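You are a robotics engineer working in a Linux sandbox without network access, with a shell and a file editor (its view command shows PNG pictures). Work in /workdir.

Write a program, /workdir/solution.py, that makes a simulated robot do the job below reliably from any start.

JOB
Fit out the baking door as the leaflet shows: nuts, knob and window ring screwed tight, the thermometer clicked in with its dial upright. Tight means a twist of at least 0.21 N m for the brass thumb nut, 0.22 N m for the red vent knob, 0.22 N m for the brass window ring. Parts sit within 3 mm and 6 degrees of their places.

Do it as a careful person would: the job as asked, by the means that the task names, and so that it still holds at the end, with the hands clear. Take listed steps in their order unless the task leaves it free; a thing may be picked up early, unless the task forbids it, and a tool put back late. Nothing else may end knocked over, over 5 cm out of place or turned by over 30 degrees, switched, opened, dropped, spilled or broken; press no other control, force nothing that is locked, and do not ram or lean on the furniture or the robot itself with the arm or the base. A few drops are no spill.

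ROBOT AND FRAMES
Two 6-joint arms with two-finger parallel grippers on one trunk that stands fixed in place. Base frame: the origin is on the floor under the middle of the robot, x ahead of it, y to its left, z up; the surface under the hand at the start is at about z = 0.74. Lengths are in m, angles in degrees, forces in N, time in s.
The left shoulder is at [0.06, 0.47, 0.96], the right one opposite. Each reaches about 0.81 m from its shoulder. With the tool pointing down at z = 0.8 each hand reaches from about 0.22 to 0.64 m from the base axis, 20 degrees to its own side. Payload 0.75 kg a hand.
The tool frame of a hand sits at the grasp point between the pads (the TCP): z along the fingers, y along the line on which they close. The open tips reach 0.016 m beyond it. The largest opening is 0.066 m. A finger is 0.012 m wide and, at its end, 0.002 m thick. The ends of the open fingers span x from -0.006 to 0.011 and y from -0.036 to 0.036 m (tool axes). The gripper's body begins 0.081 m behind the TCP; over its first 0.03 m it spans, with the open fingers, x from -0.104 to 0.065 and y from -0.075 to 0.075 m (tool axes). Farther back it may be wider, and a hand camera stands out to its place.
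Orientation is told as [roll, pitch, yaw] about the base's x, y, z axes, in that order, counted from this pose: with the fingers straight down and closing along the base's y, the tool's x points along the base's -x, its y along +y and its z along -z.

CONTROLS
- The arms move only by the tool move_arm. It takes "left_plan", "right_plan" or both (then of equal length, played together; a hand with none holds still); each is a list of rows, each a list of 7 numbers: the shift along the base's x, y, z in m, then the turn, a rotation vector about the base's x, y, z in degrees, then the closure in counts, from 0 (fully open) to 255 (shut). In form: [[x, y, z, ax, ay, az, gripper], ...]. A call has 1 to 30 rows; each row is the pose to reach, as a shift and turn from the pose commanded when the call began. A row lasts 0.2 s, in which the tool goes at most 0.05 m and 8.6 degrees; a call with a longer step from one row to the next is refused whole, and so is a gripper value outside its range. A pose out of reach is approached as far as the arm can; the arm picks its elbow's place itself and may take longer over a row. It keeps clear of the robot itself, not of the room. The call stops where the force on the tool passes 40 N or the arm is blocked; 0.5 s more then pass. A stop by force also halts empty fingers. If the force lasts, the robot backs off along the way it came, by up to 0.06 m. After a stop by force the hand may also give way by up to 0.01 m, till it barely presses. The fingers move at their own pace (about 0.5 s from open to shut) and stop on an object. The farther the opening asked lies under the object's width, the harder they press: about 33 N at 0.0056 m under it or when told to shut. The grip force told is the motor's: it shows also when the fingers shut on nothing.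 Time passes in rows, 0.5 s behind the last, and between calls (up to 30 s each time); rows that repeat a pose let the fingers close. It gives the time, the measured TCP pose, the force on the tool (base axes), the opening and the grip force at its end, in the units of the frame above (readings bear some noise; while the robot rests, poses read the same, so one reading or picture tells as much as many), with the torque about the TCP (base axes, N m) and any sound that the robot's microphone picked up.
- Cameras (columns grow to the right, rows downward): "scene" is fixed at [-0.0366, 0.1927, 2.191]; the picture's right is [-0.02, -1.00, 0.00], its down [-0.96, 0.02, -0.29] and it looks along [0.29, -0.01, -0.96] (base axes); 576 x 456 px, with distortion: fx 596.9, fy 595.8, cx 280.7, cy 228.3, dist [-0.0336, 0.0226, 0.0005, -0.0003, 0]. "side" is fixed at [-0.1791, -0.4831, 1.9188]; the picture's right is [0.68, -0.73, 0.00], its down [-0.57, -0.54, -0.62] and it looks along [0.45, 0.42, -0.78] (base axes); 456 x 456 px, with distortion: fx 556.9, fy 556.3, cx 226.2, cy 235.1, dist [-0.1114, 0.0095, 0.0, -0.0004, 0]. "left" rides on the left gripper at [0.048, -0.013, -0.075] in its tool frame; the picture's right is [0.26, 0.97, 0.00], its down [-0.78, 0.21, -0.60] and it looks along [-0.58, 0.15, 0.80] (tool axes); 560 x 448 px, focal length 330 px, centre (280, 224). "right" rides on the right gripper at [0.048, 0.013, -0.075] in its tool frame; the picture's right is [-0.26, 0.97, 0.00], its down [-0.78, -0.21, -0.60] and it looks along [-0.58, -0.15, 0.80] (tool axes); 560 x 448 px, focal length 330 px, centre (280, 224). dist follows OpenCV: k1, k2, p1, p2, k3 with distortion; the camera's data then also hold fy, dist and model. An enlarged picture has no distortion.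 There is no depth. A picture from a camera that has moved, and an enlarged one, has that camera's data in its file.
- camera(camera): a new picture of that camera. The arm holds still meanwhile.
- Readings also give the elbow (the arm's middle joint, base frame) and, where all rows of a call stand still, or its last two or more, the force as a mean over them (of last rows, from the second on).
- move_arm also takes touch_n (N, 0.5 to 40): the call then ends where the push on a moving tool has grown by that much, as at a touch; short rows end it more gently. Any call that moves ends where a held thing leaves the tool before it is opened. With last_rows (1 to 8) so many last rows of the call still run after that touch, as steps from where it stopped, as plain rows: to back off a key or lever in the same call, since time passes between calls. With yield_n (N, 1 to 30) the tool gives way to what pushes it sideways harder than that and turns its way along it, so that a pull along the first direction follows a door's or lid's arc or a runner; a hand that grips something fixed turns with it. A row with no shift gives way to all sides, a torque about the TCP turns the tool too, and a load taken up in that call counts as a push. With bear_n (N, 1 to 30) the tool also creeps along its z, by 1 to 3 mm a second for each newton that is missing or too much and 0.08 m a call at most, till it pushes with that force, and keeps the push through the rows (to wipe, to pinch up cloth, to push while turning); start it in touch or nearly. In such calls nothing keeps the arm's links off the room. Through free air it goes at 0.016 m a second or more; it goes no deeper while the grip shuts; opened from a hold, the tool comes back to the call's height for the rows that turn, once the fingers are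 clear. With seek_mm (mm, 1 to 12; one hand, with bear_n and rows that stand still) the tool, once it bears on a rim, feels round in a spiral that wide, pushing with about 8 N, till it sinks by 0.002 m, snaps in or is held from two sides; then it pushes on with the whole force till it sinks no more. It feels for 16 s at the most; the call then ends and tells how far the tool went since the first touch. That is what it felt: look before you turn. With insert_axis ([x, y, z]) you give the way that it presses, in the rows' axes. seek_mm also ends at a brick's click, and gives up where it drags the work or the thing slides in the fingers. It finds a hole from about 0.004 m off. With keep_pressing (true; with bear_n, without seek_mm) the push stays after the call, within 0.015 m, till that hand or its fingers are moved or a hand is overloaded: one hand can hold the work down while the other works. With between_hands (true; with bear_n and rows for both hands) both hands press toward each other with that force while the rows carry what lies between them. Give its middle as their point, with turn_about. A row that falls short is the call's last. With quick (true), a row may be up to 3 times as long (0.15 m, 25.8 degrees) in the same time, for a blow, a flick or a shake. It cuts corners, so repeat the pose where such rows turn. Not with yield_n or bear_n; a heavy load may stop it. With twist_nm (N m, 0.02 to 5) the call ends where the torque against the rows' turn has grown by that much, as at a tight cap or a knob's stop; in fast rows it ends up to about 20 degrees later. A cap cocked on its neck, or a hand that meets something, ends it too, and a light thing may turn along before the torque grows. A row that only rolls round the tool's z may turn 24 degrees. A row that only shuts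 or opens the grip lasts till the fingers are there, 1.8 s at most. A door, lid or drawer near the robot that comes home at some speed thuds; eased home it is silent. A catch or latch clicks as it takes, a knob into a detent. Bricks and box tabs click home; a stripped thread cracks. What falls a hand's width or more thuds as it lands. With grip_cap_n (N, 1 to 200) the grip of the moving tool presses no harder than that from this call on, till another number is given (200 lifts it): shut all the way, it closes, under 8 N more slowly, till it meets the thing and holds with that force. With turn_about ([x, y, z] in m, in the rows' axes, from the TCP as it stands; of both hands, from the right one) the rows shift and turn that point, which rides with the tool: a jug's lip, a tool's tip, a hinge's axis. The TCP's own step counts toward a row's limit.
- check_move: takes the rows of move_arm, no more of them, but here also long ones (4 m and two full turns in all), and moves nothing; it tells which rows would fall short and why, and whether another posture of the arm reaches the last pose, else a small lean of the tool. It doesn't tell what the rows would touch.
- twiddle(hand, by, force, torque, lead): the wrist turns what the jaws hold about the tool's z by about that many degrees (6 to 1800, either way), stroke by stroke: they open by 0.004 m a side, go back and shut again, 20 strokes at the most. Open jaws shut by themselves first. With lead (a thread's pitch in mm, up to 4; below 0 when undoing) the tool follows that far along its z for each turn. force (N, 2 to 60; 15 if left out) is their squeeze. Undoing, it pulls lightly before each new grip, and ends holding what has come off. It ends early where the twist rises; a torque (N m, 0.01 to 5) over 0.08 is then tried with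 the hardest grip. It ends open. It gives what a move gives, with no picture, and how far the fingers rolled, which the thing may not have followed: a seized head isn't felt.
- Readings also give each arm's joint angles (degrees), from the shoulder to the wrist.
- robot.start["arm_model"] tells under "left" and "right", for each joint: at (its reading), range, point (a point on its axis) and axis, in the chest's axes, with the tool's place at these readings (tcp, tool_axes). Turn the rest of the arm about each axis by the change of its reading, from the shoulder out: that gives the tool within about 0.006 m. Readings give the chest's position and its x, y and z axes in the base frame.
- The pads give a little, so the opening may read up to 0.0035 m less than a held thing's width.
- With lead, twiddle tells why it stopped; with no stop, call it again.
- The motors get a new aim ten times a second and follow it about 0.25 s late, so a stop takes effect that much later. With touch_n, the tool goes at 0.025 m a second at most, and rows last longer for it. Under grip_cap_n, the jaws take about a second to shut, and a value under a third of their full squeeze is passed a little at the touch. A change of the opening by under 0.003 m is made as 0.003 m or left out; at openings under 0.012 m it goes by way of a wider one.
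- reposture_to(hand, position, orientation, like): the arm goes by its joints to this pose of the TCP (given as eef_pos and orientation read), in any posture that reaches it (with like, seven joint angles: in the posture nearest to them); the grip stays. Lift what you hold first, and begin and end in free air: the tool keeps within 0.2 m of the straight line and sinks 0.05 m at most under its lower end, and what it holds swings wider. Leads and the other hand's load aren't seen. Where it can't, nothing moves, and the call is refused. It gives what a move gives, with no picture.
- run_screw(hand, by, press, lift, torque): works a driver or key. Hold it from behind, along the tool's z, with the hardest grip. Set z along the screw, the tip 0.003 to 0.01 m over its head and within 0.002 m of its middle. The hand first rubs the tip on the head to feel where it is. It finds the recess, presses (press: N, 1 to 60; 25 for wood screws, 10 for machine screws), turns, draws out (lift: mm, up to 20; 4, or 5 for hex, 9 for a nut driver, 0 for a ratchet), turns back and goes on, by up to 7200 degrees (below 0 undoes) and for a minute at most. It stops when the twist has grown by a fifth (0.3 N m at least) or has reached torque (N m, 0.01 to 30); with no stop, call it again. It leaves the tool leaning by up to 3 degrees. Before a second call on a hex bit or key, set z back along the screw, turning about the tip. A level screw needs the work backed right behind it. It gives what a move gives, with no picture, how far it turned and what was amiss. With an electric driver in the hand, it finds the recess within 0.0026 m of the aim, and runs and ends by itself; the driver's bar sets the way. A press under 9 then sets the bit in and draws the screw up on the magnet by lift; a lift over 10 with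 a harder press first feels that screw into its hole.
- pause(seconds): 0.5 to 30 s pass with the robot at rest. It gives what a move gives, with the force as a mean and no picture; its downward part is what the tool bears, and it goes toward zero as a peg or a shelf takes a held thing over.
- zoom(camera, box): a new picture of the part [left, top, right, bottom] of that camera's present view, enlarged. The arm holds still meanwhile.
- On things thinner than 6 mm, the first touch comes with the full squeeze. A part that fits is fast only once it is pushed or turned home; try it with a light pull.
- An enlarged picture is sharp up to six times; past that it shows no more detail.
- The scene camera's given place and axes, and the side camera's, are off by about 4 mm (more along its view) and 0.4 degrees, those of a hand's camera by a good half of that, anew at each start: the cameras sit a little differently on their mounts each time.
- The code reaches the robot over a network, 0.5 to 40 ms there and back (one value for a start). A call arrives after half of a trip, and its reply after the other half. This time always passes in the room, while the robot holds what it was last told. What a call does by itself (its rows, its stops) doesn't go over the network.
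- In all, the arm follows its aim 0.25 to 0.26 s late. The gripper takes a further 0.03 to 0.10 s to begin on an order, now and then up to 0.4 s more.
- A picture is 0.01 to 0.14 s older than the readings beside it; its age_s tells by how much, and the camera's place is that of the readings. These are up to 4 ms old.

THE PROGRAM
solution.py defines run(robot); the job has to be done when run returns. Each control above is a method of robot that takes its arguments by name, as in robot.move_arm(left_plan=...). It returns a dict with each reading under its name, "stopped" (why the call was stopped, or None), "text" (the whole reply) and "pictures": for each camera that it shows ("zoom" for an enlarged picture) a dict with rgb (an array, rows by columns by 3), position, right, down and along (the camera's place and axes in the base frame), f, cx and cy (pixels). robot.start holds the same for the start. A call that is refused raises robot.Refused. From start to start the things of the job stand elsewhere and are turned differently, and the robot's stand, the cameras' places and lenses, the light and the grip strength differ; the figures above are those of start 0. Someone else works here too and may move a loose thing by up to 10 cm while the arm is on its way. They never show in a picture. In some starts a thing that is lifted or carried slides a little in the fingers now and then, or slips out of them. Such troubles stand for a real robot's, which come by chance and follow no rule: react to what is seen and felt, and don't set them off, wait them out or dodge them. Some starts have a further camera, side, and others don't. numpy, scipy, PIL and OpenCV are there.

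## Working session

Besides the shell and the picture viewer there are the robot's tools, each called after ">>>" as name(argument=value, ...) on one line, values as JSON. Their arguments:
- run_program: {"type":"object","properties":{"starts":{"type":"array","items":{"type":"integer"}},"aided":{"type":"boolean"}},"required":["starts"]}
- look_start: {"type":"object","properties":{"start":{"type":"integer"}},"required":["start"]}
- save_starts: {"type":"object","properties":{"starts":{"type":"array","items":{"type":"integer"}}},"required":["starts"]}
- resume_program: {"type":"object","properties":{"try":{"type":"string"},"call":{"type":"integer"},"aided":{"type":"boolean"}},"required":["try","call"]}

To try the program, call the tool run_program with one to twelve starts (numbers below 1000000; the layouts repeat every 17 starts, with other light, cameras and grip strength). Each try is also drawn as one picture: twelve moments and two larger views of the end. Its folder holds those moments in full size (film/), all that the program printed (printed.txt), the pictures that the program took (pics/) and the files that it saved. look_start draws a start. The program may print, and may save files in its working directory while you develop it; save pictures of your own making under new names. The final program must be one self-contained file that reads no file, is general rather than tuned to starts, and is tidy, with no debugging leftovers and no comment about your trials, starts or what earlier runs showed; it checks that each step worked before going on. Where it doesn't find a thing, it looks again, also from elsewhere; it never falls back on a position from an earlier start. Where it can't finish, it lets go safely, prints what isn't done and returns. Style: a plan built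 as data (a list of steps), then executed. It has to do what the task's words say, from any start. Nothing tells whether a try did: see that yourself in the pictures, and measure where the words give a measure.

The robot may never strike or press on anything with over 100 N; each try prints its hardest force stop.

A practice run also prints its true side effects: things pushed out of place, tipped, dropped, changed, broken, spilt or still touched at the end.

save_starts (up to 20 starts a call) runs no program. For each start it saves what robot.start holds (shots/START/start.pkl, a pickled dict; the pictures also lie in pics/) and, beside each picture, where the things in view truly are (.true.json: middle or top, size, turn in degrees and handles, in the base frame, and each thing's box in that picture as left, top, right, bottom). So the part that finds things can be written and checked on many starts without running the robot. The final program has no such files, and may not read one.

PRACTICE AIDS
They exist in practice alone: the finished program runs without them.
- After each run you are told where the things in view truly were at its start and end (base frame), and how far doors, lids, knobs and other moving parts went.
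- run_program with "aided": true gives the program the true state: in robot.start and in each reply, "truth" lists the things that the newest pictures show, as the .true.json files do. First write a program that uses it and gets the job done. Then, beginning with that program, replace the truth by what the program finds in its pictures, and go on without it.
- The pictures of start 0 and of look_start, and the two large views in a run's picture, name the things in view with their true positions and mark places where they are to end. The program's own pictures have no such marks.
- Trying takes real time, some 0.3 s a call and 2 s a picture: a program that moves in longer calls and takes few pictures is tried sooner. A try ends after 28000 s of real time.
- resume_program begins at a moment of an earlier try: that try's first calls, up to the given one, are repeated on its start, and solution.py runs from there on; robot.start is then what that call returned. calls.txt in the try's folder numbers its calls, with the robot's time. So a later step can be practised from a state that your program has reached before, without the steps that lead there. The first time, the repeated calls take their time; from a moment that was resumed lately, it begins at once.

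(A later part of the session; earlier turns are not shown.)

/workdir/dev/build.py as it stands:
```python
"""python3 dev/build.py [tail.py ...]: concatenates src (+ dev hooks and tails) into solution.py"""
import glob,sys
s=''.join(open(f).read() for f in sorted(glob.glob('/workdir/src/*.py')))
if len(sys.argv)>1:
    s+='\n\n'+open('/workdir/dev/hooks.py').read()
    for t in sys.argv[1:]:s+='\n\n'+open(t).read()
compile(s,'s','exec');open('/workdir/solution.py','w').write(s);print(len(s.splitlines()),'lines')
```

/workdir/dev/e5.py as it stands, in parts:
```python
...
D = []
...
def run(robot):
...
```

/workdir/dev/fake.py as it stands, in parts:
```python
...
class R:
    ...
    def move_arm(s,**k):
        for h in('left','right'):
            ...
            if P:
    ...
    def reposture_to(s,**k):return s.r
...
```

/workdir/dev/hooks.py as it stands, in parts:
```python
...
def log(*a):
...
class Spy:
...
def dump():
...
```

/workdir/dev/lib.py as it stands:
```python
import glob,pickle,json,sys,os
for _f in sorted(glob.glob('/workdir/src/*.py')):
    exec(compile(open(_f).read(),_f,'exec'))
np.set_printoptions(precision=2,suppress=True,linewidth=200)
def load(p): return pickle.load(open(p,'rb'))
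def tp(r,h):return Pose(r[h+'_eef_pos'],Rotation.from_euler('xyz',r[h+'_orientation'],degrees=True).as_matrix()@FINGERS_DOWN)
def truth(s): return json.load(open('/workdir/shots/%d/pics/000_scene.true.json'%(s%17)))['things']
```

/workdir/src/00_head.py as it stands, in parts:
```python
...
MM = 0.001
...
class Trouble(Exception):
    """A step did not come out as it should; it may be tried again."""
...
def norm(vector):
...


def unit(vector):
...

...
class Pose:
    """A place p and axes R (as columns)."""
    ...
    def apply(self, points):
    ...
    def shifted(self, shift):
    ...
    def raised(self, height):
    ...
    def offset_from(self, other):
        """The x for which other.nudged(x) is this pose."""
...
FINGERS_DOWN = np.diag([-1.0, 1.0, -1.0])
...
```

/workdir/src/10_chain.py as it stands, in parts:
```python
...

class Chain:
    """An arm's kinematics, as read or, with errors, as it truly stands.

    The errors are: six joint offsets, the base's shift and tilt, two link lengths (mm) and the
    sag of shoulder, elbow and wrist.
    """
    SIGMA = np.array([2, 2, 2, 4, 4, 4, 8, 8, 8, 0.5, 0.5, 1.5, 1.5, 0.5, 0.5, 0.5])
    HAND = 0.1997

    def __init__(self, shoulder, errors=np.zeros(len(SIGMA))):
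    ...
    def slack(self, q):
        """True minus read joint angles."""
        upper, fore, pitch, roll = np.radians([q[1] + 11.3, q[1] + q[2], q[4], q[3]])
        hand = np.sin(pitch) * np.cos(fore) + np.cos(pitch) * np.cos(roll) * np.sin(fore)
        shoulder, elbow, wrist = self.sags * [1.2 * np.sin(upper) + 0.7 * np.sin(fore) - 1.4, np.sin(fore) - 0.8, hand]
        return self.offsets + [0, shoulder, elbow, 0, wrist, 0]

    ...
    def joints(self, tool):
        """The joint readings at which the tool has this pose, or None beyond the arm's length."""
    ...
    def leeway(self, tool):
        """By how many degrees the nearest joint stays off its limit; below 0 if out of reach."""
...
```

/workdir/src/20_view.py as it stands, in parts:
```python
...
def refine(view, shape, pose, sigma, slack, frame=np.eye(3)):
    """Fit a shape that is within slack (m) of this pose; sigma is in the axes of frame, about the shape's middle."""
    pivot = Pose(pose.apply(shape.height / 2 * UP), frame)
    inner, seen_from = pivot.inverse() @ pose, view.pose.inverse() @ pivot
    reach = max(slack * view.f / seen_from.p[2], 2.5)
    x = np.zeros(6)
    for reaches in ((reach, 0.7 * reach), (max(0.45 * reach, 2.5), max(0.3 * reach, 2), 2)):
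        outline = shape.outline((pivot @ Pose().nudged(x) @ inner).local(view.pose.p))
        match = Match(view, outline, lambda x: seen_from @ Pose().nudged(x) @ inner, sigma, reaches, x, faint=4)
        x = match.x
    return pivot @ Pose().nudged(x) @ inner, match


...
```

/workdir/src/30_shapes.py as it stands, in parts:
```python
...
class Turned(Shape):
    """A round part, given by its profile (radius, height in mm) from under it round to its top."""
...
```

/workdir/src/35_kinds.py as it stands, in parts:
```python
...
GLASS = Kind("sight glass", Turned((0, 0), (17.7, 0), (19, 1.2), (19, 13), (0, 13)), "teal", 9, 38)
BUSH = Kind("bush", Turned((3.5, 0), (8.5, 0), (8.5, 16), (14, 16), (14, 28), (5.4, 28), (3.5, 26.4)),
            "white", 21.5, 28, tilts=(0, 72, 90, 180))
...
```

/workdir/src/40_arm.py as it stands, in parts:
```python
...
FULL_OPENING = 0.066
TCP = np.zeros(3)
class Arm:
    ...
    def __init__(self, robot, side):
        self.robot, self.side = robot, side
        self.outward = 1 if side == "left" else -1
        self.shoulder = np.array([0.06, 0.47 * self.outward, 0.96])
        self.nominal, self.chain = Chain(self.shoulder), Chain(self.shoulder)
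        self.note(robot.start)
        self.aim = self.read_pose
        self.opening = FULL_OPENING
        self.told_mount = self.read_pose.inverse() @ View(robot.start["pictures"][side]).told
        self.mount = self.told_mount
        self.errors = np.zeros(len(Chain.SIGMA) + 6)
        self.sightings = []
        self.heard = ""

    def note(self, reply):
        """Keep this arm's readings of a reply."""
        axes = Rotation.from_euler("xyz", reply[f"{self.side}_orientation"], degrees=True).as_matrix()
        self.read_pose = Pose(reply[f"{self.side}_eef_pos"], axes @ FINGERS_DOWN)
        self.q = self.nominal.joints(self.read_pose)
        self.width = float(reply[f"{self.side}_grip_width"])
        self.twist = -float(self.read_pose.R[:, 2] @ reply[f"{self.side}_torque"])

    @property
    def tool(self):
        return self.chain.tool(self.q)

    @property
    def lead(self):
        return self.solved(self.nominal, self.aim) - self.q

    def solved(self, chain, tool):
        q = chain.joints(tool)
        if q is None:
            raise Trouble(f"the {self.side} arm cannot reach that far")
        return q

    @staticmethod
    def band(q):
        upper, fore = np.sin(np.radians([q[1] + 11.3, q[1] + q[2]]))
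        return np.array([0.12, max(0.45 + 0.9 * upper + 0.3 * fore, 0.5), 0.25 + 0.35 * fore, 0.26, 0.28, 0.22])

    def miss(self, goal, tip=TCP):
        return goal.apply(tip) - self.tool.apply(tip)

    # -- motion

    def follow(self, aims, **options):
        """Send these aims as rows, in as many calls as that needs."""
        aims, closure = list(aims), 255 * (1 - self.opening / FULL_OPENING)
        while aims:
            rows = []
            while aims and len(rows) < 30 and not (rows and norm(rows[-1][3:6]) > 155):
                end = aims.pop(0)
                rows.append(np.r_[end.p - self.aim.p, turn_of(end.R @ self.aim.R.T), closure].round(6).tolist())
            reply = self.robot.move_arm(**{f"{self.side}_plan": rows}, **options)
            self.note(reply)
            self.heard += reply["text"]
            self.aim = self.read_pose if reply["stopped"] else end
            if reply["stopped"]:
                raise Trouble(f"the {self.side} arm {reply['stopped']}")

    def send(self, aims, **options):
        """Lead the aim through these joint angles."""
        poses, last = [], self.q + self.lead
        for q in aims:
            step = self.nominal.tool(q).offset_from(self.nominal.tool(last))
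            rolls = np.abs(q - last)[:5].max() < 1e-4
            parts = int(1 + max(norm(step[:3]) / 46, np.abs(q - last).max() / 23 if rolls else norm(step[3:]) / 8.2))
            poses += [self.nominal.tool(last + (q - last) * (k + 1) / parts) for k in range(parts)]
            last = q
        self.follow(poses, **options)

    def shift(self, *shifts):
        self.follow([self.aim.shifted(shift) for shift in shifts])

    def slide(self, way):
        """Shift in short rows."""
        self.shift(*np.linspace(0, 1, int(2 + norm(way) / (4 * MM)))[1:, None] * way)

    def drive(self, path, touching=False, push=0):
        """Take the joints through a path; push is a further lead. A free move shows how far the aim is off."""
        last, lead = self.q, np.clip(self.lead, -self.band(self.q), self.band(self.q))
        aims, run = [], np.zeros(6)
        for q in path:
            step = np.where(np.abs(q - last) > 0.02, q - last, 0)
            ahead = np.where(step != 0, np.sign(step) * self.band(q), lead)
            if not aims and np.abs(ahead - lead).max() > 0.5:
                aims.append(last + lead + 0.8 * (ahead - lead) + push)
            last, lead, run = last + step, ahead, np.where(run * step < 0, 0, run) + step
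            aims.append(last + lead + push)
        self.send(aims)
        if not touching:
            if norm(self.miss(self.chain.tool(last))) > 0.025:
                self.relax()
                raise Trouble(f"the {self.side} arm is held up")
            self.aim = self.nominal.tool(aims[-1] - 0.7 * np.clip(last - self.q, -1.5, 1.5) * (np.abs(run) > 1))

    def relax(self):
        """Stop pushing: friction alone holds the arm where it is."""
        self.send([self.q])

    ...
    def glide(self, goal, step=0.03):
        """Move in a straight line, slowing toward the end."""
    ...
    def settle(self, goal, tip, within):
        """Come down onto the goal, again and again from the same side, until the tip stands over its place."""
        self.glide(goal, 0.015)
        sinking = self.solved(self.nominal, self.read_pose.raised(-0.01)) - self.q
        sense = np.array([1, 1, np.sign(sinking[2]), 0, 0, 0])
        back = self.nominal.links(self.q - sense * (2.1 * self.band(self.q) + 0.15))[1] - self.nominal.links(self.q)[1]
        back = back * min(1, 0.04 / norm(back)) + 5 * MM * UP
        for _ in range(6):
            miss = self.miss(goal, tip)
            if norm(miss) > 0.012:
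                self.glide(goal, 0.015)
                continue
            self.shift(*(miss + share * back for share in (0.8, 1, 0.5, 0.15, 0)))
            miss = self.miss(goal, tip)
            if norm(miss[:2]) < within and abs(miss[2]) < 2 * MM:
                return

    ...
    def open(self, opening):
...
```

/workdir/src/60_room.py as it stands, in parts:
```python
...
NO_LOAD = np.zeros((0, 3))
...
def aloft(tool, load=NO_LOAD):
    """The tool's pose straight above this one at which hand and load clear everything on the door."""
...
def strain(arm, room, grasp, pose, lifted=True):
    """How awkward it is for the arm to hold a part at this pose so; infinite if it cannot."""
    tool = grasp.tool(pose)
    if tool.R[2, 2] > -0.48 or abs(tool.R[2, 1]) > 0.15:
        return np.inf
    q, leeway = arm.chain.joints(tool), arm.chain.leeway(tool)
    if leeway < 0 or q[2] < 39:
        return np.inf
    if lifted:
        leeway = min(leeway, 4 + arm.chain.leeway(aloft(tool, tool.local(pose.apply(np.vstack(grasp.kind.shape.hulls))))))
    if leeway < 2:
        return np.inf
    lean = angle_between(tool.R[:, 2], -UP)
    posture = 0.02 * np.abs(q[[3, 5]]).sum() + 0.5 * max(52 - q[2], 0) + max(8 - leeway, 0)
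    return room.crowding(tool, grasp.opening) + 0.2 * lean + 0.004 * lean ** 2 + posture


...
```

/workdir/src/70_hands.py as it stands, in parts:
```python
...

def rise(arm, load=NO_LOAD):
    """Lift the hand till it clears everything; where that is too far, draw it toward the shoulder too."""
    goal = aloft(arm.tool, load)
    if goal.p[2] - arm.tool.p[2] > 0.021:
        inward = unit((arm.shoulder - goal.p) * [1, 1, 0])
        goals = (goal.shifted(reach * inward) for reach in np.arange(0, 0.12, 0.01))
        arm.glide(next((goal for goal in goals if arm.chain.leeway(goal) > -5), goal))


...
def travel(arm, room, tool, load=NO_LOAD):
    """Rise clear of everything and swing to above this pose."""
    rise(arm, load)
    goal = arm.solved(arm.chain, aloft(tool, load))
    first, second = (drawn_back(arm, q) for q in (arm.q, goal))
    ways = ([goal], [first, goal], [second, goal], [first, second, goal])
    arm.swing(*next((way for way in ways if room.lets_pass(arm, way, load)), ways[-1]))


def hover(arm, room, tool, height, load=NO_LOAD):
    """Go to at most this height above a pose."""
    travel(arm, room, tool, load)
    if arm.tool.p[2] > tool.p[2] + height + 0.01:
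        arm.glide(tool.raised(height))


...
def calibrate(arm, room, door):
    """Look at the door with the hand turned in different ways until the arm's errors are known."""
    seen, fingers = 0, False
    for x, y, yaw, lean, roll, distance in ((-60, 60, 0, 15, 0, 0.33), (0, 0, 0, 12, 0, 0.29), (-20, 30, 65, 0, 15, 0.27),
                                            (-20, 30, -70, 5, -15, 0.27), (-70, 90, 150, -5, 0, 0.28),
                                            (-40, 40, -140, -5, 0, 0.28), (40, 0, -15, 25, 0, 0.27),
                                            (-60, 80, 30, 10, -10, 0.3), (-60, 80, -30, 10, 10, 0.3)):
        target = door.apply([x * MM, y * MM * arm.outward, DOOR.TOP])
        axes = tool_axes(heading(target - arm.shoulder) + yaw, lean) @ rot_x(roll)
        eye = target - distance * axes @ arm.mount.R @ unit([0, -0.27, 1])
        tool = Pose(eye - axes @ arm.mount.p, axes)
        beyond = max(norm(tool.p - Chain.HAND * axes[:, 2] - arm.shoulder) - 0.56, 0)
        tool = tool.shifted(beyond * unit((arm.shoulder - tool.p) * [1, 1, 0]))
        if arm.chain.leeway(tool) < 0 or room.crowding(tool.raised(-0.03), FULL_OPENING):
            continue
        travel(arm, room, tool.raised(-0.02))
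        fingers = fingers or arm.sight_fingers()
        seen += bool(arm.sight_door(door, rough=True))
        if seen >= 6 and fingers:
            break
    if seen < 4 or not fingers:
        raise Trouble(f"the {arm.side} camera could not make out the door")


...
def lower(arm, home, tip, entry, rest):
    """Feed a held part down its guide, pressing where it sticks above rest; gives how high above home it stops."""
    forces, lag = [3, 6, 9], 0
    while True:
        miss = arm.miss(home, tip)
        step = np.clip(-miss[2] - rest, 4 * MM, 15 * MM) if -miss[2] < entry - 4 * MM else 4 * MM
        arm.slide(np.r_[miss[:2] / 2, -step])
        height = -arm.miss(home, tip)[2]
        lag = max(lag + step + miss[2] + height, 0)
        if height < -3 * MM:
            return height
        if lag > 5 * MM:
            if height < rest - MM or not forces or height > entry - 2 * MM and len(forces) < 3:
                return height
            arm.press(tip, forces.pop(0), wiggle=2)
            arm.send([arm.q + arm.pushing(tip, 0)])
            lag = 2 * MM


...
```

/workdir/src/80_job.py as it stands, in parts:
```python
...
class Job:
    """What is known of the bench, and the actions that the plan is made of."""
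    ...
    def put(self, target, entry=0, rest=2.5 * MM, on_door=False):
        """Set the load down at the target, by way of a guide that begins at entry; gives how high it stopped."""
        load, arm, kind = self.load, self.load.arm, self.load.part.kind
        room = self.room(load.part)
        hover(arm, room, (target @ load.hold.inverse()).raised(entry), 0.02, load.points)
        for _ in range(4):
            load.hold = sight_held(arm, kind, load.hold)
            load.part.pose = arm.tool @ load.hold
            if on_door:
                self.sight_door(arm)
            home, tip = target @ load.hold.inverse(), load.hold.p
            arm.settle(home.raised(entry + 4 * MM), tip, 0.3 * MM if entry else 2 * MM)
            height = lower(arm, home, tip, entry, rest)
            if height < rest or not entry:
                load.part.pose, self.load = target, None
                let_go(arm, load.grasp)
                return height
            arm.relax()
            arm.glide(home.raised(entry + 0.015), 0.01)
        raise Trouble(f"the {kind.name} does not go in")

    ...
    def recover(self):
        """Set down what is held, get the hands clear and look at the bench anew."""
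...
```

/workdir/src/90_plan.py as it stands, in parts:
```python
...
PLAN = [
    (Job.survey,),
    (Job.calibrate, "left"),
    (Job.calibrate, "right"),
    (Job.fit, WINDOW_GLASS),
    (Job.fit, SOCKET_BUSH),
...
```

View /workdir/start0/pics/000_scene.png

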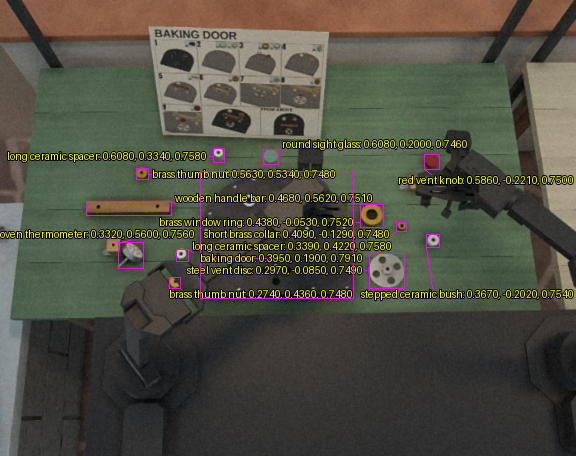

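```bash
cd /workdir && export OMP_NUM_THREADS=1 && cat > dev/f1.py <<'E'
exec(open('/workdir/dev/lib.py').read())
rows=[]
for s in (3,7,16,11,14,15):
    for d in load(f'/workdir/runs/012_start{s}/D.pkl'):
        rows.append((s,)+d[1:])
print(len(rows))
S=np.array([r[0] for r in rows]); side=np.array([r[1] for r in rows]); aim=np.array([r[2] for r in rows]); q=np.array([r[3] for r in rows]); run=np.array([r[4] for r in rows]); goal=np.array([r[7] for r in rows])
lead=aim-q
up,fo=np.sin(np.radians(q[:,1]+11.3)),np.sin(np.radians(q[:,1]+q[:,2]))
pitch,roll,fore=np.radians(q[:,4]),np.radians(q[:,3]),np.radians(q[:,1]+q[:,2])
hand=np.sin(pitch)*np.cos(fore)+np.cos(pitch)*np.cos(roll)*np.sin(fore)
hroll=-np.sin(roll)*np.sin(pitch)*np.sin(fore)
one=np.ones(len(q))
for j in range(6):
    m=np.abs(run[:,j])>1.5; sg=np.sign(run[:,j])
    G={0:[one],1:[one,up,fo,hand],2:[one,fo,hand],3:[one,hroll],4:[one,hand],5:[one]}[j]
    X=np.column_stack(G+[sg*g for g in G])[m]; y=lead[m,j]
    c=np.linalg.lstsq(X,y,rcond=None)[0]; r=y-X@c
    print(j,m.sum(),'sag',c[:len(G)],'band',c[len(G):],'rms %.2f'%r.std(),'cur miss rms %.2f'%np.sqrt(np.mean((goal-q)[m,j]**2)))
    for s in (3,7,16,11,14,15):
        k=(S==s)[m]; print('    ',s,'mean %.2f band %.2f rms %.2f'%(r[k].mean(),(r*sg[m])[k].mean(),r[k].std()),k.sum(),end=';')
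    print()
E
python3 dev/f1.py; grep -h "reposture\|out of reach" runs/012_start*/dev.txt | cut -c1-260 | head -30
```

```text
145
0 46 sag [-0.01] band [0.18] rms 0.14 cur miss rms 0.15
     3 mean -0.02 band 0.04 rms 0.14 11;     7 mean -0.03 band -0.06 rms 0.11 11;     16 mean 0.02 band 0.01 rms 0.15 11;     11 mean 0.15 band 0.04 rms 0.06 3;     14 mean -0.02 band -0.01 rms 0.15 6;     15 mean -0.00 band 0.00 rms 0.08 4;
1 109 sag [-0.6  -1.18 -0.06 -0.21] band [0.51 0.53 0.29 0.15] rms 0.15 cur miss rms 0.96
     3 mean 0.02 band 0.01 rms 0.14 30;     7 mean 0.02 band -0.04 rms 0.11 28;     16 mean -0.04 band 0.03 rms 0.13 33;     11 mean 0.22 band -0.03 rms 0.07 3;     14 mean -0.03 band -0.06 rms 0.27 11;     15 mean -0.03 band 0.07 rms 0.09 4;
2 110 sag [ 0.45 -0.88 -0.13] band [0.45 0.07 0.08] rms 0.18 cur miss rms 0.39
     3 mean 0.02 band -0.04 rms 0.21 24;     7 mean -0.02 band -0.03 rms 0.13 29;     16 mean -0.04 band 0.03 rms 0.13 32;     11 mean -0.09 band 0.06 rms 0.26 5;     14 mean 0.07 band -0.01 rms 0.22 11;     15 mean 0.09 band 0.08 rms 0.14 9;
3 41 sag [-0.01 -0.36] band [ 0.13 -0.06] rms 0.13 cur miss rms 0.18
     3 mean -0.05 band 0.02 rms 0.09 11;     7 mean 0.02 band -0.03 rms 0.16 12;     16 mean -0.01 band 0.00 rms 0.14 11;     11 mean -0.02 band 0.02 rms 0.00 1;     14 mean 0.07 band -0.02 rms 0.02 4;     15 mean 0.08 band 0.08 rms 0.09 2;
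4 139 sag [-0.09 -0.22] band [0.32 0.02] rms 0.20 cur miss rms 0.24
     3 mean -0.07 band 0.08 rms 0.19 34;     7 mean -0.00 band -0.04 rms 0.19 37;     16 mean 0.02 band -0.02 rms 0.14 38;     11 mean 0.20 band -0.20 rms 0.32 5;     14 mean 0.02 band 0.02 rms 0.23 16;     15 mean 0.06 band 0.02 rms 0.25 9;
5 77 sag [0.] band [0.22] rms 0.25 cur miss rms 0.25
     3 mean 0.11 band -0.04 rms 0.24 19;     7 mean -0.06 band -0.02 rms 0.24 21;     16 mean -0.02 band 0.04 rms 0.24 18;     11 mean 0.13 band -0.05 rms 0.11 3;     14 mean -0.05 band 0.08 rms 0.27 11;     15 mean -0.08 band -0.06 rms 0.20 5;
[1 1] reposture [-0.2  0.2  1.7 -0.2  0.   0.1]
[4 10] reposture [-0.1 -0.1  0.8  0.1 -0.1 -0. ]
[1 1] reposture [-0.1  0.3  1.9 -0.1 -0.2  0. ]
[4 9] reposture [-0.3 -0.2  0.7  0.1  0.  -0. ]
[1 1] reposture [ 0.1 -0.1  2.5 -0.2 -0.2  0. ]
[4 10] reposture [-0.1  0.3  0.7  0.  -0.1 -0. ]
[1 1] reposture [-0.3  0.   1.3 -0.2 -0.1  0. ]
[4 10] reposture [-0.1 -0.4  1.8  0.2  0.  -0. ]
right hand out of reach, approached as far as the arm can: row 6 (row 6: the arm is stretched; short by 0.038 m and 0.0 degrees)
[1 1] reposture [ 0.  -0.3  2.6 -0.2 -0.2  0. ]
[4 10] reposture [ 0.1 -0.5  0.9  0.  -0.1 -0. ]
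left hand out of reach, approached as far as the arm can: row 8 (row 8: the arm is stretched; short by 0.032 m and 0.0 degrees)
[1 1] reposture [ 0.3  -0.6   5.7  -0.5  -0.3  -0.09]
[4 11] reposture [-0.1  0.   0.6  0.   0.   0. ]
left hand out of reach, approached as far as the arm can: row 6 (row 6: the arm is stretched; short by 0.004 m and 0.0 degrees)
```

```bash
cd /workdir && grep -n "twiddle\|roll" dev/e3.py dev/e2.py dev/e4.py | cut -c1-240; grep -h "twiddle" runs/*/calls.txt | cut -c1-200 | head; grep -h -i "twid" runs/00[6-9]*/dev.txt runs/00[6-9]*/printed.txt 2>/dev/null | cut -c1-420 | head -12; ls runs/011_start3; cat runs/011_start3/printed.txt | cut -c1-300 | head
```

```text
dev/e3.py:65:                log('roll', L.q, L.force, L.torque)
dev/e4.py:20:    for k in range(12): go('roll', [0, 0, 0], A.aim.R[:, 2] * 5)
154 210.4 s twiddle
156 243.8 s twiddle
158 273.1 s twiddle
160 349.5 s twiddle
162 363.5 s twiddle
120 167.5 s twiddle
122 241.9 s twiddle
124 282.5 s twiddle
126 321.1 s twiddle
128 348.5 s twiddle
[154 210]   TEXT twiddle None |  | ['fingers rolled: 90.0\nstrokes: 2']
[154 210] twiddle 90 [-31.41  18.34 108.11  -1.74  58.19  87.51] [376.35 267.92 823.48] [-0.1  -0.12  0.03] 0.0446
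[156 244]   TEXT twiddle None |  | ['fingers rolled: 180.0\nstrokes: 3']
[156 244] twiddle 180 [-31.59  19.   106.44  -1.88  60.04 146.01] [377.37 265.07 826.26] [ 0.03  0.1  -0.02] 0.0646
[158 273]   TEXT twiddle None |  | ['fingers rolled: 360.0\nstrokes: 3']
[158 273] twiddle 360 [-31.6   19.03 106.38  -1.8   60.02 145.16] [377.81 264.98 826.26] [0.   0.05 0.03] 0.0446
[160 350]   TEXT twiddle it turns too hard, or the strokes slip, at about 0.23 N m |  | ['fingers rolled: 384.0\nstrokes: 5\nstopped: it turns too hard, or the strokes slip, at about 0.23 N m']
[160 350] twiddle 720 [-32.28  20.41 106.72  -1.31  57.99  49.87] [378.94 261.64 815.08] [ 0.07 -0.01 -0.07] 0.0659
[162 364]   TEXT twiddle the twist at the wrist rose to the torque asked for |  | ['fingers rolled: 12.0\nstrokes: 2\nstopped: the twist at the wrist rose to the torque asked for']
[162 364] twiddle 1080 [-32.05  20.32 106.9   -1.5   57.8   66.66] [379.02 262.45 814.89] [-0.03 -0.06  0.05] 0.0478
[120 168]   TEXT twiddle None |  | ['fingers rolled: 90.0\nstrokes: 2']
[120 168] twiddle 90 [63.18 42.1  74.37  1.29 62.92 95.11] [293.01 -13.17 784.43] [ 0.23 -0.1   0.01] 0.0484
calls.txt
dev.txt
film
film.png
pics
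printed.txt
rec.pkl
solution.py
110 calls 488 s ['fit bush: row 12 steps farther than a row can; nothing moved', 'fit bush: the right arm is held up', 'fit bush: the right arm is held up']
```

```bash
cd /workdir && grep -h -i "twid\|  turn\|roll" runs/00[6-9]*/dev.txt 2>/dev/null | cut -c1-230 | head -50; sed -n 50,85p dev/e3.py | cut -c1-260
```

```text
[154 210]   TEXT twiddle None |  | ['fingers rolled: 90.0\nstrokes: 2']
[154 210] twiddle 90 [-31.41  18.34 108.11  -1.74  58.19  87.51] [376.35 267.92 823.48] [-0.1  -0.12  0.03] 0.0446
[156 244]   TEXT twiddle None |  | ['fingers rolled: 180.0\nstrokes: 3']
[156 244] twiddle 180 [-31.59  19.   106.44  -1.88  60.04 146.01] [377.37 265.07 826.26] [ 0.03  0.1  -0.02] 0.0646
[158 273]   TEXT twiddle None |  | ['fingers rolled: 360.0\nstrokes: 3']
[158 273] twiddle 360 [-31.6   19.03 106.38  -1.8   60.02 145.16] [377.81 264.98 826.26] [0.   0.05 0.03] 0.0446
[160 350]   TEXT twiddle it turns too hard, or the strokes slip, at about 0.23 N m |  | ['fingers rolled: 384.0\nstrokes: 5\nstopped: it turns too hard, or the strokes slip, at about 0.23 N m']
[160 350] twiddle 720 [-32.28  20.41 106.72  -1.31  57.99  49.87] [378.94 261.64 815.08] [ 0.07 -0.01 -0.07] 0.0659
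[162 364]   TEXT twiddle the twist at the wrist rose to the torque asked for |  | ['fingers rolled: 12.0\nstrokes: 2\nstopped: the twist at the wrist rose to the torque asked for']
[162 364] twiddle 1080 [-32.05  20.32 106.9   -1.5   57.8   66.66] [379.02 262.45 814.89] [-0.03 -0.06  0.05] 0.0478
[120 168]   TEXT twiddle None |  | ['fingers rolled: 90.0\nstrokes: 2']
[120 168] twiddle 90 [63.18 42.1  74.37  1.29 62.92 95.11] [293.01 -13.17 784.43] [ 0.23 -0.1   0.01] 0.0484
[122 242]   TEXT twiddle None |  | ['fingers rolled: 121.0\nstrokes: 4']
[122 242] twiddle 180 [ 62.98  44.4   72.76   1.91  62.74 154.8 ] [293.36 -10.28 771.27] [ 0.06 -0.05  0.05] 0.0656
[124 282]   TEXT twiddle the arm has no room for the strokes |  | ['fingers rolled: 87.0\nstrokes: 4\nstopped: the arm has no room for the strokes']
[124 282] twiddle 360 [ 62.8   44.27  72.31   2.16  64.04 150.33] [293.25 -12.22 774.62] [ 0.1  -0.24  0.04] 0.0258
[126 321]   TEXT twiddle the grip shut on nothing |  | ['fingers rolled: 240.0\nstrokes: 3\nstopped: the grip shut on nothing']
[126 321] twiddle 720 [ 62.76  44.46  72.47   1.93  63.72 118.28] [294.6  -12.9  772.13] [ 0.14 -0.21 -0.01] 0.0256
[128 348]   TEXT twiddle the arm has no room for the strokes |  | ['fingers rolled: 33.0\nstrokes: 4\nstopped: the arm has no room for the strokes']
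[128 348] twiddle 1080 [ 62.75  44.07  72.8    1.97  63.84 154.57] [293.43 -14.19 774.15] [-0.14 -0.07  0.11] 0.026
[9 18] roll [  78.09   -0.19   95.91    0.17   84.79 -139.52] [-0.9 -1.6 -3.9] [ 0.18 -0.05  0.01]
[10 20] roll [ 78.15  -0.28  96.04  -0.16  84.09 -70.04] [1.7 7.7 2.7] [-0.19  0.15 -0.03]
[11 21] roll [78.44 -0.36 96.19 -0.6  84.47 -0.1 ] [-0.4 -0.4 -4.1] [ 0.19 -0.05 -0.01]
[12 22] roll [78.47 -0.36 95.87 -0.72 85.3  70.24] [-0.3 -3.8 -4.2] [ 0.21 -0.01  0.  ]
[13 24] roll [ 78.16  -0.35  95.65  -0.01  85.49 139.26] [-0.1  0.9 -1.2] [-0.06 -0.04  0.01]
[14 26] roll [78.59 -0.41 95.93 -0.7  84.5   0.96] [2.1 7.6 3.6] [-0.15 -0.01  0.01]
[16 29] roll [  78.66   -0.13   96.1    -0.74   84.56 -138.37] [-0.5 -3.2  1.3] [0.06 0.01 0.  ]
[17 30] roll [ 78.69  -0.14  96.2   -0.78  84.44 -69.43] [ 0.7 -0.9  0.4] [-0.09  0.01 -0.03]
[18 31] roll [78.67 -0.19 96.24 -0.8  84.46  0.64] [-0.2 -3.4 -0.1] [ 0.06 -0.03  0.  ]
[19 33] roll [78.67 -0.13 96.19 -0.84 84.5  70.66] [0.1 0.9 2.9] [-0.17  0.03  0.02]
[20 34] roll [ 78.67  -0.07  96.14  -0.79  84.58 140.74] [-0.3 -0.6  1.1] [-0.06 -0.05  0.02]
[21 36] roll [78.65 -0.13 96.23 -0.69 84.62  1.52] [-0.5 -2.8 -1. ] [ 0.04  0.06 -0.02]
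        seen.append((t['name'], t['centre']))
        if t['name'] == 'baking door': door = Pose([*t['centre'][:2], TABLE])
        elif t['name'] in NAMES and t['tilt'] < 5: parts.append(Part(NAMES[t['name']], Pose([*t['centre'][:2], t['foot_top_z'][0]], rot_z(t['yaw']))))
        if t['name'] == 'oven thermometer': th = t
    lay = {82: 1, 96: 7, -10: 3, 132: 15, -48: 12, -90: 11, -139: 2, 7: 13, 99: 14}[round(th['yaw'])]; log('layout', lay)
    L, R = Arm(robot, 'left'), Arm(robot, 'right')
    for a in (L, R): a.aim = Pose(a.aim.p, FINGERS_DOWN)
    def room(but=None): return Room(door_hulls(door) + [h for p in parts if p is not but for h in p.hulls] + [rectangle(-200, 190, -800, 800, 830)])
    for a in (R, L): travel(a, room(), parking(a))
    scene_pics(robot)
    if lay == 2:
        for k in range(2):
            for d in (-140, 70, 70, 70, 70, -140):
                try: L.drive([L.q + d * np.eye(6)[5]])
                except robot.Refused as e: log('refused', e)
                log('roll', L.q, L.force, L.torque)
            L.regain_aim(); log('regain', L.q, L.force)
    if lay in (12, 11, 2):
        for A in ((L, R) if lay == 12 else (L,)):
            calibrate(A, room(), door); log('errors', A.errors)
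            todo = [(p.kind.name, p.pose.p, p.kind.shape.radius) for p in parts if lay == 12 and (p.pose.p[1] > door.p[1]) == (A is L) and p.kind is not BAR]
            todo = list({t[0]: t for t in todo}.values())
            if A is L: todo.append(('thermo', np.array(th['centre']) - [0, 0, .01], .04))
            for name, p, r in todo:
                for yaw, lean, h in ((0, 0, .085), (100, 0, .085), (-100, 22, .09)) + (((180, 0, .085), (0, 30, .11)) if name == 'thermo' else ()):
                    ax = tool_axes(heading(p - A.shoulder) + yaw, lean); tool = Pose(p + 0.01 * UP - h * ax[:, 2], ax)
                    if A.chain.leeway(tool) < 0 or A.chain.leeway(aloft(tool)) < 0 or room().crowding(tool, .066) == np.inf: continue
                    travel(A, room(), tool); A.glide(tool)
                    v = A.look(p + np.vstack([ring_of(r + .012, z) for z in (-.005, .045)])); _keep(name, v, pp=p)
            travel(A, room(), parking(A))
        return
    A = L if lay in (1,) else R
    calibrate(A, room(), door); log('errors', A.errors)
    def at(p, z=0): return Pose(door.apply(p) + z * MM * UP)
    if A is L: steps = [(SPACER, at(DOOR.STUDS[0]), 71), (SPACER, at(DOOR.STUDS[1]), 71), (BAR, Pose(door.apply(DOOR.STUDS.mean(0)) + 36 * MM * UP, rot_z(90)), 35), (NUT, at(DOOR.STUDS[0], 58), 13), (NUT, at(DOOR.STUDS[1], 58), 13)]
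    else: steps = [(GLASS, at(DOOR.WINDOW), 4), (RING, at(DOOR.WINDOW, -2), 15)] + ([(DISC, at(DOOR.VENT), 47), (COLLAR, at(DOOR.VENT, 18), 29), (KNOB, at(DOOR.VENT, 34), 13)] if lay == 13 else [])
```

```bash
cd /workdir && python3 - <<'E'
import re
def sub(path, a, b):
    s=open(path).read(); assert s.count(a)==1,(path,a,s.count(a)); open(path,'w').write(s.replace(a,b))
sub('src/10_chain.py','''class Chain:
''','''def levers(q):
    """How far the upper arm, the forearm and the hand stand out from upright, from -1 to 1."""
    upper, fore, pitch, roll = np.radians([q[1] + 11.3, q[1] + q[2], q[4], q[3]])
    return np.sin(upper), np.sin(fore), np.sin(pitch) * np.cos(fore) + np.cos(pitch) * np.cos(roll) * np.sin(fore)


class Chain:
''')
sub('src/10_chain.py','''        upper, fore, pitch, roll = np.radians([q[1] + 11.3, q[1] + q[2], q[4], q[3]])
        hand = np.sin(pitch) * np.cos(fore) + np.cos(pitch) * np.cos(roll) * np.sin(fore)
        shoulder, elbow, wrist = self.sags * [1.2 * np.sin(upper) + 0.7 * np.sin(fore) - 1.4, np.sin(fore) - 0.8, hand]
''','''        upper, fore, hand = levers(q)
        shoulder, elbow, wrist = self.sags * [1.2 * upper + 0.7 * fore - 1.4, fore - 0.8, hand]
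''')
s=open('src/40_arm.py').read()
a=s.index('    @property\n    def lead(self):'); b=s.index('    def shift(self, *shifts):')
s=s[:a]+'''    @property
    def lead(self):
        return self.solved(self.nominal, self.aim) - self.q - self.sag(self.q)

    def solved(self, chain, tool):
        q = chain.joints(tool)
        if q is None:
            raise Trouble(f"the {self.side} arm cannot reach that far")
        return q

    @staticmethod
    def sag(q):
        """The lead that each joint needs to bear the arm's weight."""
        upper, fore, hand = levers(q)
        return -np.array([0, 0.6 + 1.2 * upper + 0.2 * hand, 0.88 * fore + 0.13 * hand - 0.45, 0, 0.1 + 0.2 * hand, 0])

    @staticmethod
    def band(q):
        """The further lead at which each joint begins to move."""
        upper, fore, hand = levers(q)
        return np.array([0.17, 0.52 + 0.55 * abs(upper) + 0.3 * fore + 0.15 * hand, 0.52 + 0.08 * hand, 0.15, 0.3, 0.22])

    def miss(self, goal, tip=TCP):
        return goal.apply(tip) - self.tool.apply(tip)

    # -- motion

    def regain_aim(self):
        """Command the pose that is read, so that the commanded pose is known exactly."""
        angles = Rotation.from_matrix(self.read_pose.R @ FINGERS_DOWN).as_euler("xyz", degrees=True)
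        self.aim = self.read_pose
        self.note(self.robot.reposture_to(hand=self.side, position=self.aim.p.tolist(), orientation=angles.tolist(),
                                          like=self.joint_readings))

    def follow(self, aims, **options):
        """Send these aims as rows, with more rows and calls where they lie far apart."""
        aims, closure = list(aims), 255 * (1 - self.opening / FULL_OPENING)
        while aims:
            rows = [np.zeros(6)]
            while aims and norm(rows[-1][3:]) < 150:
                row = aims[0].offset_from(self.aim) * np.repeat([MM, 1], 3)
                shift, turn = np.split(row - rows[-1], 2)
                rolls = norm(shift) < 0.02 * MM and norm(np.cross(turn, aims[0].R[:, 2])) < 0.02
                parts = int(1 + max(norm(shift) / 0.049, norm(turn) / (23.5 if rolls else 8.5)))
                if len(rows) + parts > 31 and len(rows) > 1:
                    break
                rows += list(np.linspace(rows[-1], row, parts + 1)[1:])
                end = aims.pop(0)
            plan = [np.r_[row, closure].round(6).tolist() for row in rows[1:]]
            reply = self.robot.move_arm(**{f"{self.side}_plan": plan}, **options)
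            self.note(reply)
            self.heard += reply["text"]
            self.aim = self.read_pose if reply["stopped"] else end
            if reply["stopped"]:
                raise Trouble(f"the {self.side} arm {reply['stopped']}")
            if "out of reach" in reply["text"]:
                self.regain_aim()
                raise Trouble(f"the {self.side} arm cannot reach that far")

    def send(self, aims, **options):
        """Lead the aim through these joint angles."""
        poses, last = [], self.q + self.lead
        for q in aims:
            change = np.abs(q - last)
            parts = int(1 + max(change[:5].max() / 8, change[5] / (23 if change[:5].max() < 1e-4 else 8)))
            poses += [self.nominal.tool(step + self.sag(step)) for step in np.linspace(last, q, parts + 1)[1:]]
            last = q
        self.follow(poses, **options)

'''+s[b:]
a=s.index('    def drive(self'); b=s.index('    def relax(self')
s=s[:a]+'''    def drive(self, path, touching=False, push=0):
        """Take the joints through a path; push is a further lead."""
        last, lead = self.q, np.clip(self.lead, -self.band(self.q), self.band(self.q))
        aims = []
        for q in path:
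            step = np.where(np.abs(q - last) > 0.02, q - last, 0)
            ahead = np.where(step != 0, np.sign(step) * self.band(q), lead)
            if not aims and np.abs(ahead - lead).max() > 0.5:
                aims.append(last + lead + 0.8 * (ahead - lead) + push)
            last, lead = last + step, ahead
            aims.append(last + lead + push)
        self.send(aims)
        if not touching and norm(self.miss(self.chain.tool(last))) > 0.02:
            self.relax()
            raise Trouble(f"the {self.side} arm is held up")

'''+s[b:]
s=s.replace('''        self.width = float(reply[f"{self.side}_grip_width"])
''','''        self.joint_readings = list(reply[f"{self.side}_joint angles"])
        self.width = float(reply[f"{self.side}_grip_width"])
''')
s=s.replace('''        self.aim = self.read_pose
        self.opening = FULL_OPENING
''','''        self.opening = FULL_OPENING
''')
s=s.replace('''        self.heard = ""

''','''        self.heard = ""
        self.regain_aim()

''',1)
s=s.replace("(2.1 * self.band(self.q) + 0.15)","(2.3 * self.band(self.q) + 0.15)").replace("for share in (0.8, 1, 0.5, 0.15, 0)","for share in (0.8, 1, 0.6, 0.3, 0.12, 0.04, 0)")
open('src/40_arm.py','w').write(s)
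sub('src/20_view.py','''    x = np.zeros(6)
    for reaches in ((reach''','''    sigma = np.asarray(sigma) * min(seen_from.p[2] / view.f / (0.4 * MM), 1)
    x = np.zeros(6)
    for reaches in ((reach''')
sub('src/35_kinds.py',"Turned((3.5, 0), (8.5, 0), (8.5, 16)","Turned((3.5, 0), (7, 0), (8.4, 1.5), (8.4, 16)")
sub('src/60_room.py',"if leeway < 0 or q[2] < 39:","if leeway < 0 or q[2] < 44:")
sub('src/60_room.py',"posture = 0.02 * np.abs(q[[3, 5]]).sum() + 0.5 * max(52 - q[2], 0) + max(8 - leeway, 0)\n","posture = 0.02 * np.abs(q[[3, 5]]).sum() + 0.7 * max(58 - q[2], 0) + max(8 - leeway, 0)\n    posture += 0.4 * np.clip(-grasp.lean, 0, 40)\n")
sub('src/70_hands.py','''def rise(arm, load=NO_LOAD):
    """Lift the hand till it clears everything; where that is too far, draw it toward the shoulder too."""
    goal = aloft(arm.tool, load)
    if goal.p[2] - arm.tool.p[2] > 0.021:
        inward = unit((arm.shoulder - goal.p) * [1, 1, 0])
        goals = (goal.shifted(reach * inward) for reach in np.arange(0, 0.12, 0.01))
        arm.glide(next((goal for goal in goals if arm.chain.leeway(goal) > -5), goal))
''','''def within_reach(arm, tool):
    """The pose, drawn toward the shoulder if the arm would be nearly stretched there."""
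    wrist = tool.p - Chain.HAND * tool.R[:, 2] - arm.shoulder
    beyond = norm(wrist[:2]) - np.sqrt(0.585 ** 2 - wrist[2] ** 2)
    return tool.shifted(-max(beyond, 0) * unit(wrist * [1, 1, 0]))


def rise(arm, load=NO_LOAD):
    """Lift the hand till it clears everything."""
    goal = aloft(arm.tool, load)
    if goal.p[2] - arm.tool.p[2] > 0.021:
        arm.glide(within_reach(arm, goal))
''')
sub('src/70_hands.py',"goal = arm.solved(arm.chain, aloft(tool, load))","goal = arm.solved(arm.chain, within_reach(arm, aloft(tool, load)))")
sub('src/70_hands.py','''    if arm.tool.p[2] > tool.p[2] + height + 0.01:
        arm.glide(tool.raised(height))''','''    if arm.tool.p[2] > tool.p[2] + height + 0.01 or norm(arm.miss(tool)[:2]) > 0.01:
        arm.glide(tool.raised(min(height, -arm.miss(tool)[2])))''')
sub('src/70_hands.py','''        tool = Pose(eye - axes @ arm.mount.p, axes)
        beyond = max(norm(tool.p - Chain.HAND * axes[:, 2] - arm.shoulder) - 0.56, 0)
        tool = tool.shifted(beyond * unit((arm.shoulder - tool.p) * [1, 1, 0]))
''','''        tool = within_reach(arm, Pose(eye - axes @ arm.mount.p, axes), 0.56)
''')
sub('src/70_hands.py',"def within_reach(arm, tool):","def within_reach(arm, tool, reach=0.585):")
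sub('src/70_hands.py',"np.sqrt(0.585 ** 2 - wrist[2] ** 2)","np.sqrt(reach ** 2 - wrist[2] ** 2)")
sub('src/70_hands.py',"if height < rest - MM or not forces","if height < rest or not forces")
sub('src/80_job.py',"arm.settle(home.raised(entry + 4 * MM), tip, 0.3 * MM if entry else 2 * MM)","arm.settle(home.raised(entry + 4 * MM), tip, 0.45 * MM if entry else 2 * MM)")
E
cat > dev/t1.py <<'E'
def run(robot):
    import os, re
    robot = Spy(robot); job = Job(robot); fails = []
    m = re.search(r'start(\d+)', os.getcwd()); st = int(m.group(1)) if m else -1
    log('cwd', os.getcwd(), st)
    key = round(robot.start['left_eef_pos'][0], 3); log('key', robot.start['left_eef_pos'], robot.start['right_eef_pos'])
    plan = PLAN
    group = GROUPS(st, robot.start)
    if group: plan = PLAN[:3] + [s for g in group for s in {'A': PLAN[3:9], 'B': PLAN[9:16], 'C': PLAN[16:20]}[g]] + PLAN[-1:]
    try:
        for action, *args in plan:
            name = action.__name__ + ' ' + ' '.join(getattr(a, 'name', a) for a in args)
            for attempt in range(3):
                log('=====', name, attempt, 'real %.0f' % (_time.time() - _T0))
                try:
                    if attempt: job.recover()
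                    action(job, *args)
                    if action.__name__ == 'survey': log('door', job.door.p, job.door.yaw, [(p.kind.name, (p.pose.p * 1e3).round(), round(p.pose.tilt)) for p in job.loose + job.holders])
                    break
                except (Trouble, robot.Refused) as e:
                    log('TROUBLE', e); fails.append(name + ': ' + str(e)[:60])
            else:
                if action.__name__ in ('screw', 'click'): job.recover(); continue
                break
            dump()
    except Exception: log(_tb.format_exc()); print(_tb.format_exc()[-500:])
    dump(); print(_N[0], 'calls', '%.0f s' % (_time.time() - _T0), fails)
E
cat > dev/g.py <<'E'
def GROUPS(st, start):
    th = [t for t in start['truth'] if t['name'] == 'baking door'][0]['centre']
    key = (round(th[0], 2), round(th[1], 2))
    if abs(th[1] - .09) < .01 and th[0] < .4: return 'A'
    if abs(th[1] - .04) < .01 and th[0] < .4: return 'B'
    if abs(th[1] - .19) < .01: return 'BC'
    if abs(th[1] + .01) < .01: return 'CA'
    return 'C'
E
cat dev/fake.py; head -3 runs/011_start3/dev.txt | cut -c1-200
```

```text
"""kinematic stand-in: checks that a dev program runs up to its first picture"""
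import sys,pickle,os,numpy as np
from scipy.spatial.transform import Rotation as Rot
os.chdir('/tmp');ns={};exec(compile(open('/workdir/solution.py').read(),'solution.py','exec'),ns)
n=int(sys.argv[1]);import json
class R:
    class Refused(Exception):pass
    def __init__(s):
        s.start=pickle.load(open(f'/workdir/shots/{n}/start.pkl','rb'));s.start['truth']=json.load(open(f'/workdir/shots/{n}/pics/000_scene.true.json'))['things'];s.r=dict(s.start)
    def move_arm(s,**k):
        for h in('left','right'):
            P=k.get(h+'_plan')
            if P:
                P=np.array(P);assert len(P)<=30;Q=np.vstack([np.zeros(7),P]);assert np.linalg.norm(np.diff(Q[:,:3],axis=0),axis=1).max()<=.05
                r=Rot.from_rotvec(Q[:,3:6],degrees=True);assert np.degrees((r[1:]*r[:-1].inv()).magnitude()).max()<=24
                s.r[h+'_eef_pos']=np.array(s.r[h+'_eef_pos'])+P[-1,:3];s.r[h+'_orientation']=(r[-1]*Rot.from_euler('xyz',s.r[h+'_orientation'],degrees=True)).as_euler('xyz',degrees=True);print(h,len(P),end=';')
        return s.r
    def reposture_to(s,**k):return s.r
    def camera(s,camera):return s.r
    def zoom(s,camera,box):return {'pictures':{'zoom':s.r['pictures'][camera]}}
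ns['run'](R())
[0 0] ===== survey  0 real 0
[2 9]   swing l 1 q [79.  0. 95. -1. 85.  1.] miss [ 1.25  0.83 -0.3   0.66  0.68  0.1 ]
[4 17]   swing r 1 q [-78.   0.  96.   1.  84.  -0.] miss [-0.85 -1.63  2.6  -0.5   0.41 -0.2 ]
```

```bash
cd /workdir && export OMP_NUM_THREADS=1 && python3 dev/build.py dev/g.py dev/t1.py && python3 dev/fake.py 3 2>&1 | tail -5 | cut -c1-600; tail -5 /tmp/dev.txt | cut -c1-200
```

```text
1870 lines
left 30;left 3;right 29;left 20;left 14;left 14;left 30;left 5;left 22;left 10;left 24;left 30;left 5;left 19;left 30;left 5;right 29;right 7;right 22;right 29;right 28;right 30;right 20;right 19;right 29;right 20;right 21;right 18;left 1;left 1;right 5;right 1;right 29;right 29;right 7;right 22;right 29;right 28;right 30;right 20;right 19;right 29;right 20;right 21;right 18;left 1;left 1;right 5;right 1;right 29;right 29;right 7;right 22;right 29;right 28;right 30;right 20;right 19;right 29;right 20;right 21;right 18;125 calls 44 s ['calibrate right: the right camera could not make out the do
[122 0]   swing r 1 q [ 47.  25.  74.  14.  80. -47.] miss [-4.45 -3.28 -6.58 -1.22  0.98  0.08]
[123 0] door right None [-32.87 -57.39  38.72 -16.51   1.83 -90.63]
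[124 0]   swing r 1 q [ 77.  30.  66. -14.  83.  49.] miss [-0.23 -5.36 -7.02 -1.42  0.48 -0.5 ]
[125 0] door right None [  99.18 -151.48   43.77    5.35   13.65  -29.56]
[125 0] TROUBLE the right camera could not make out the door
```

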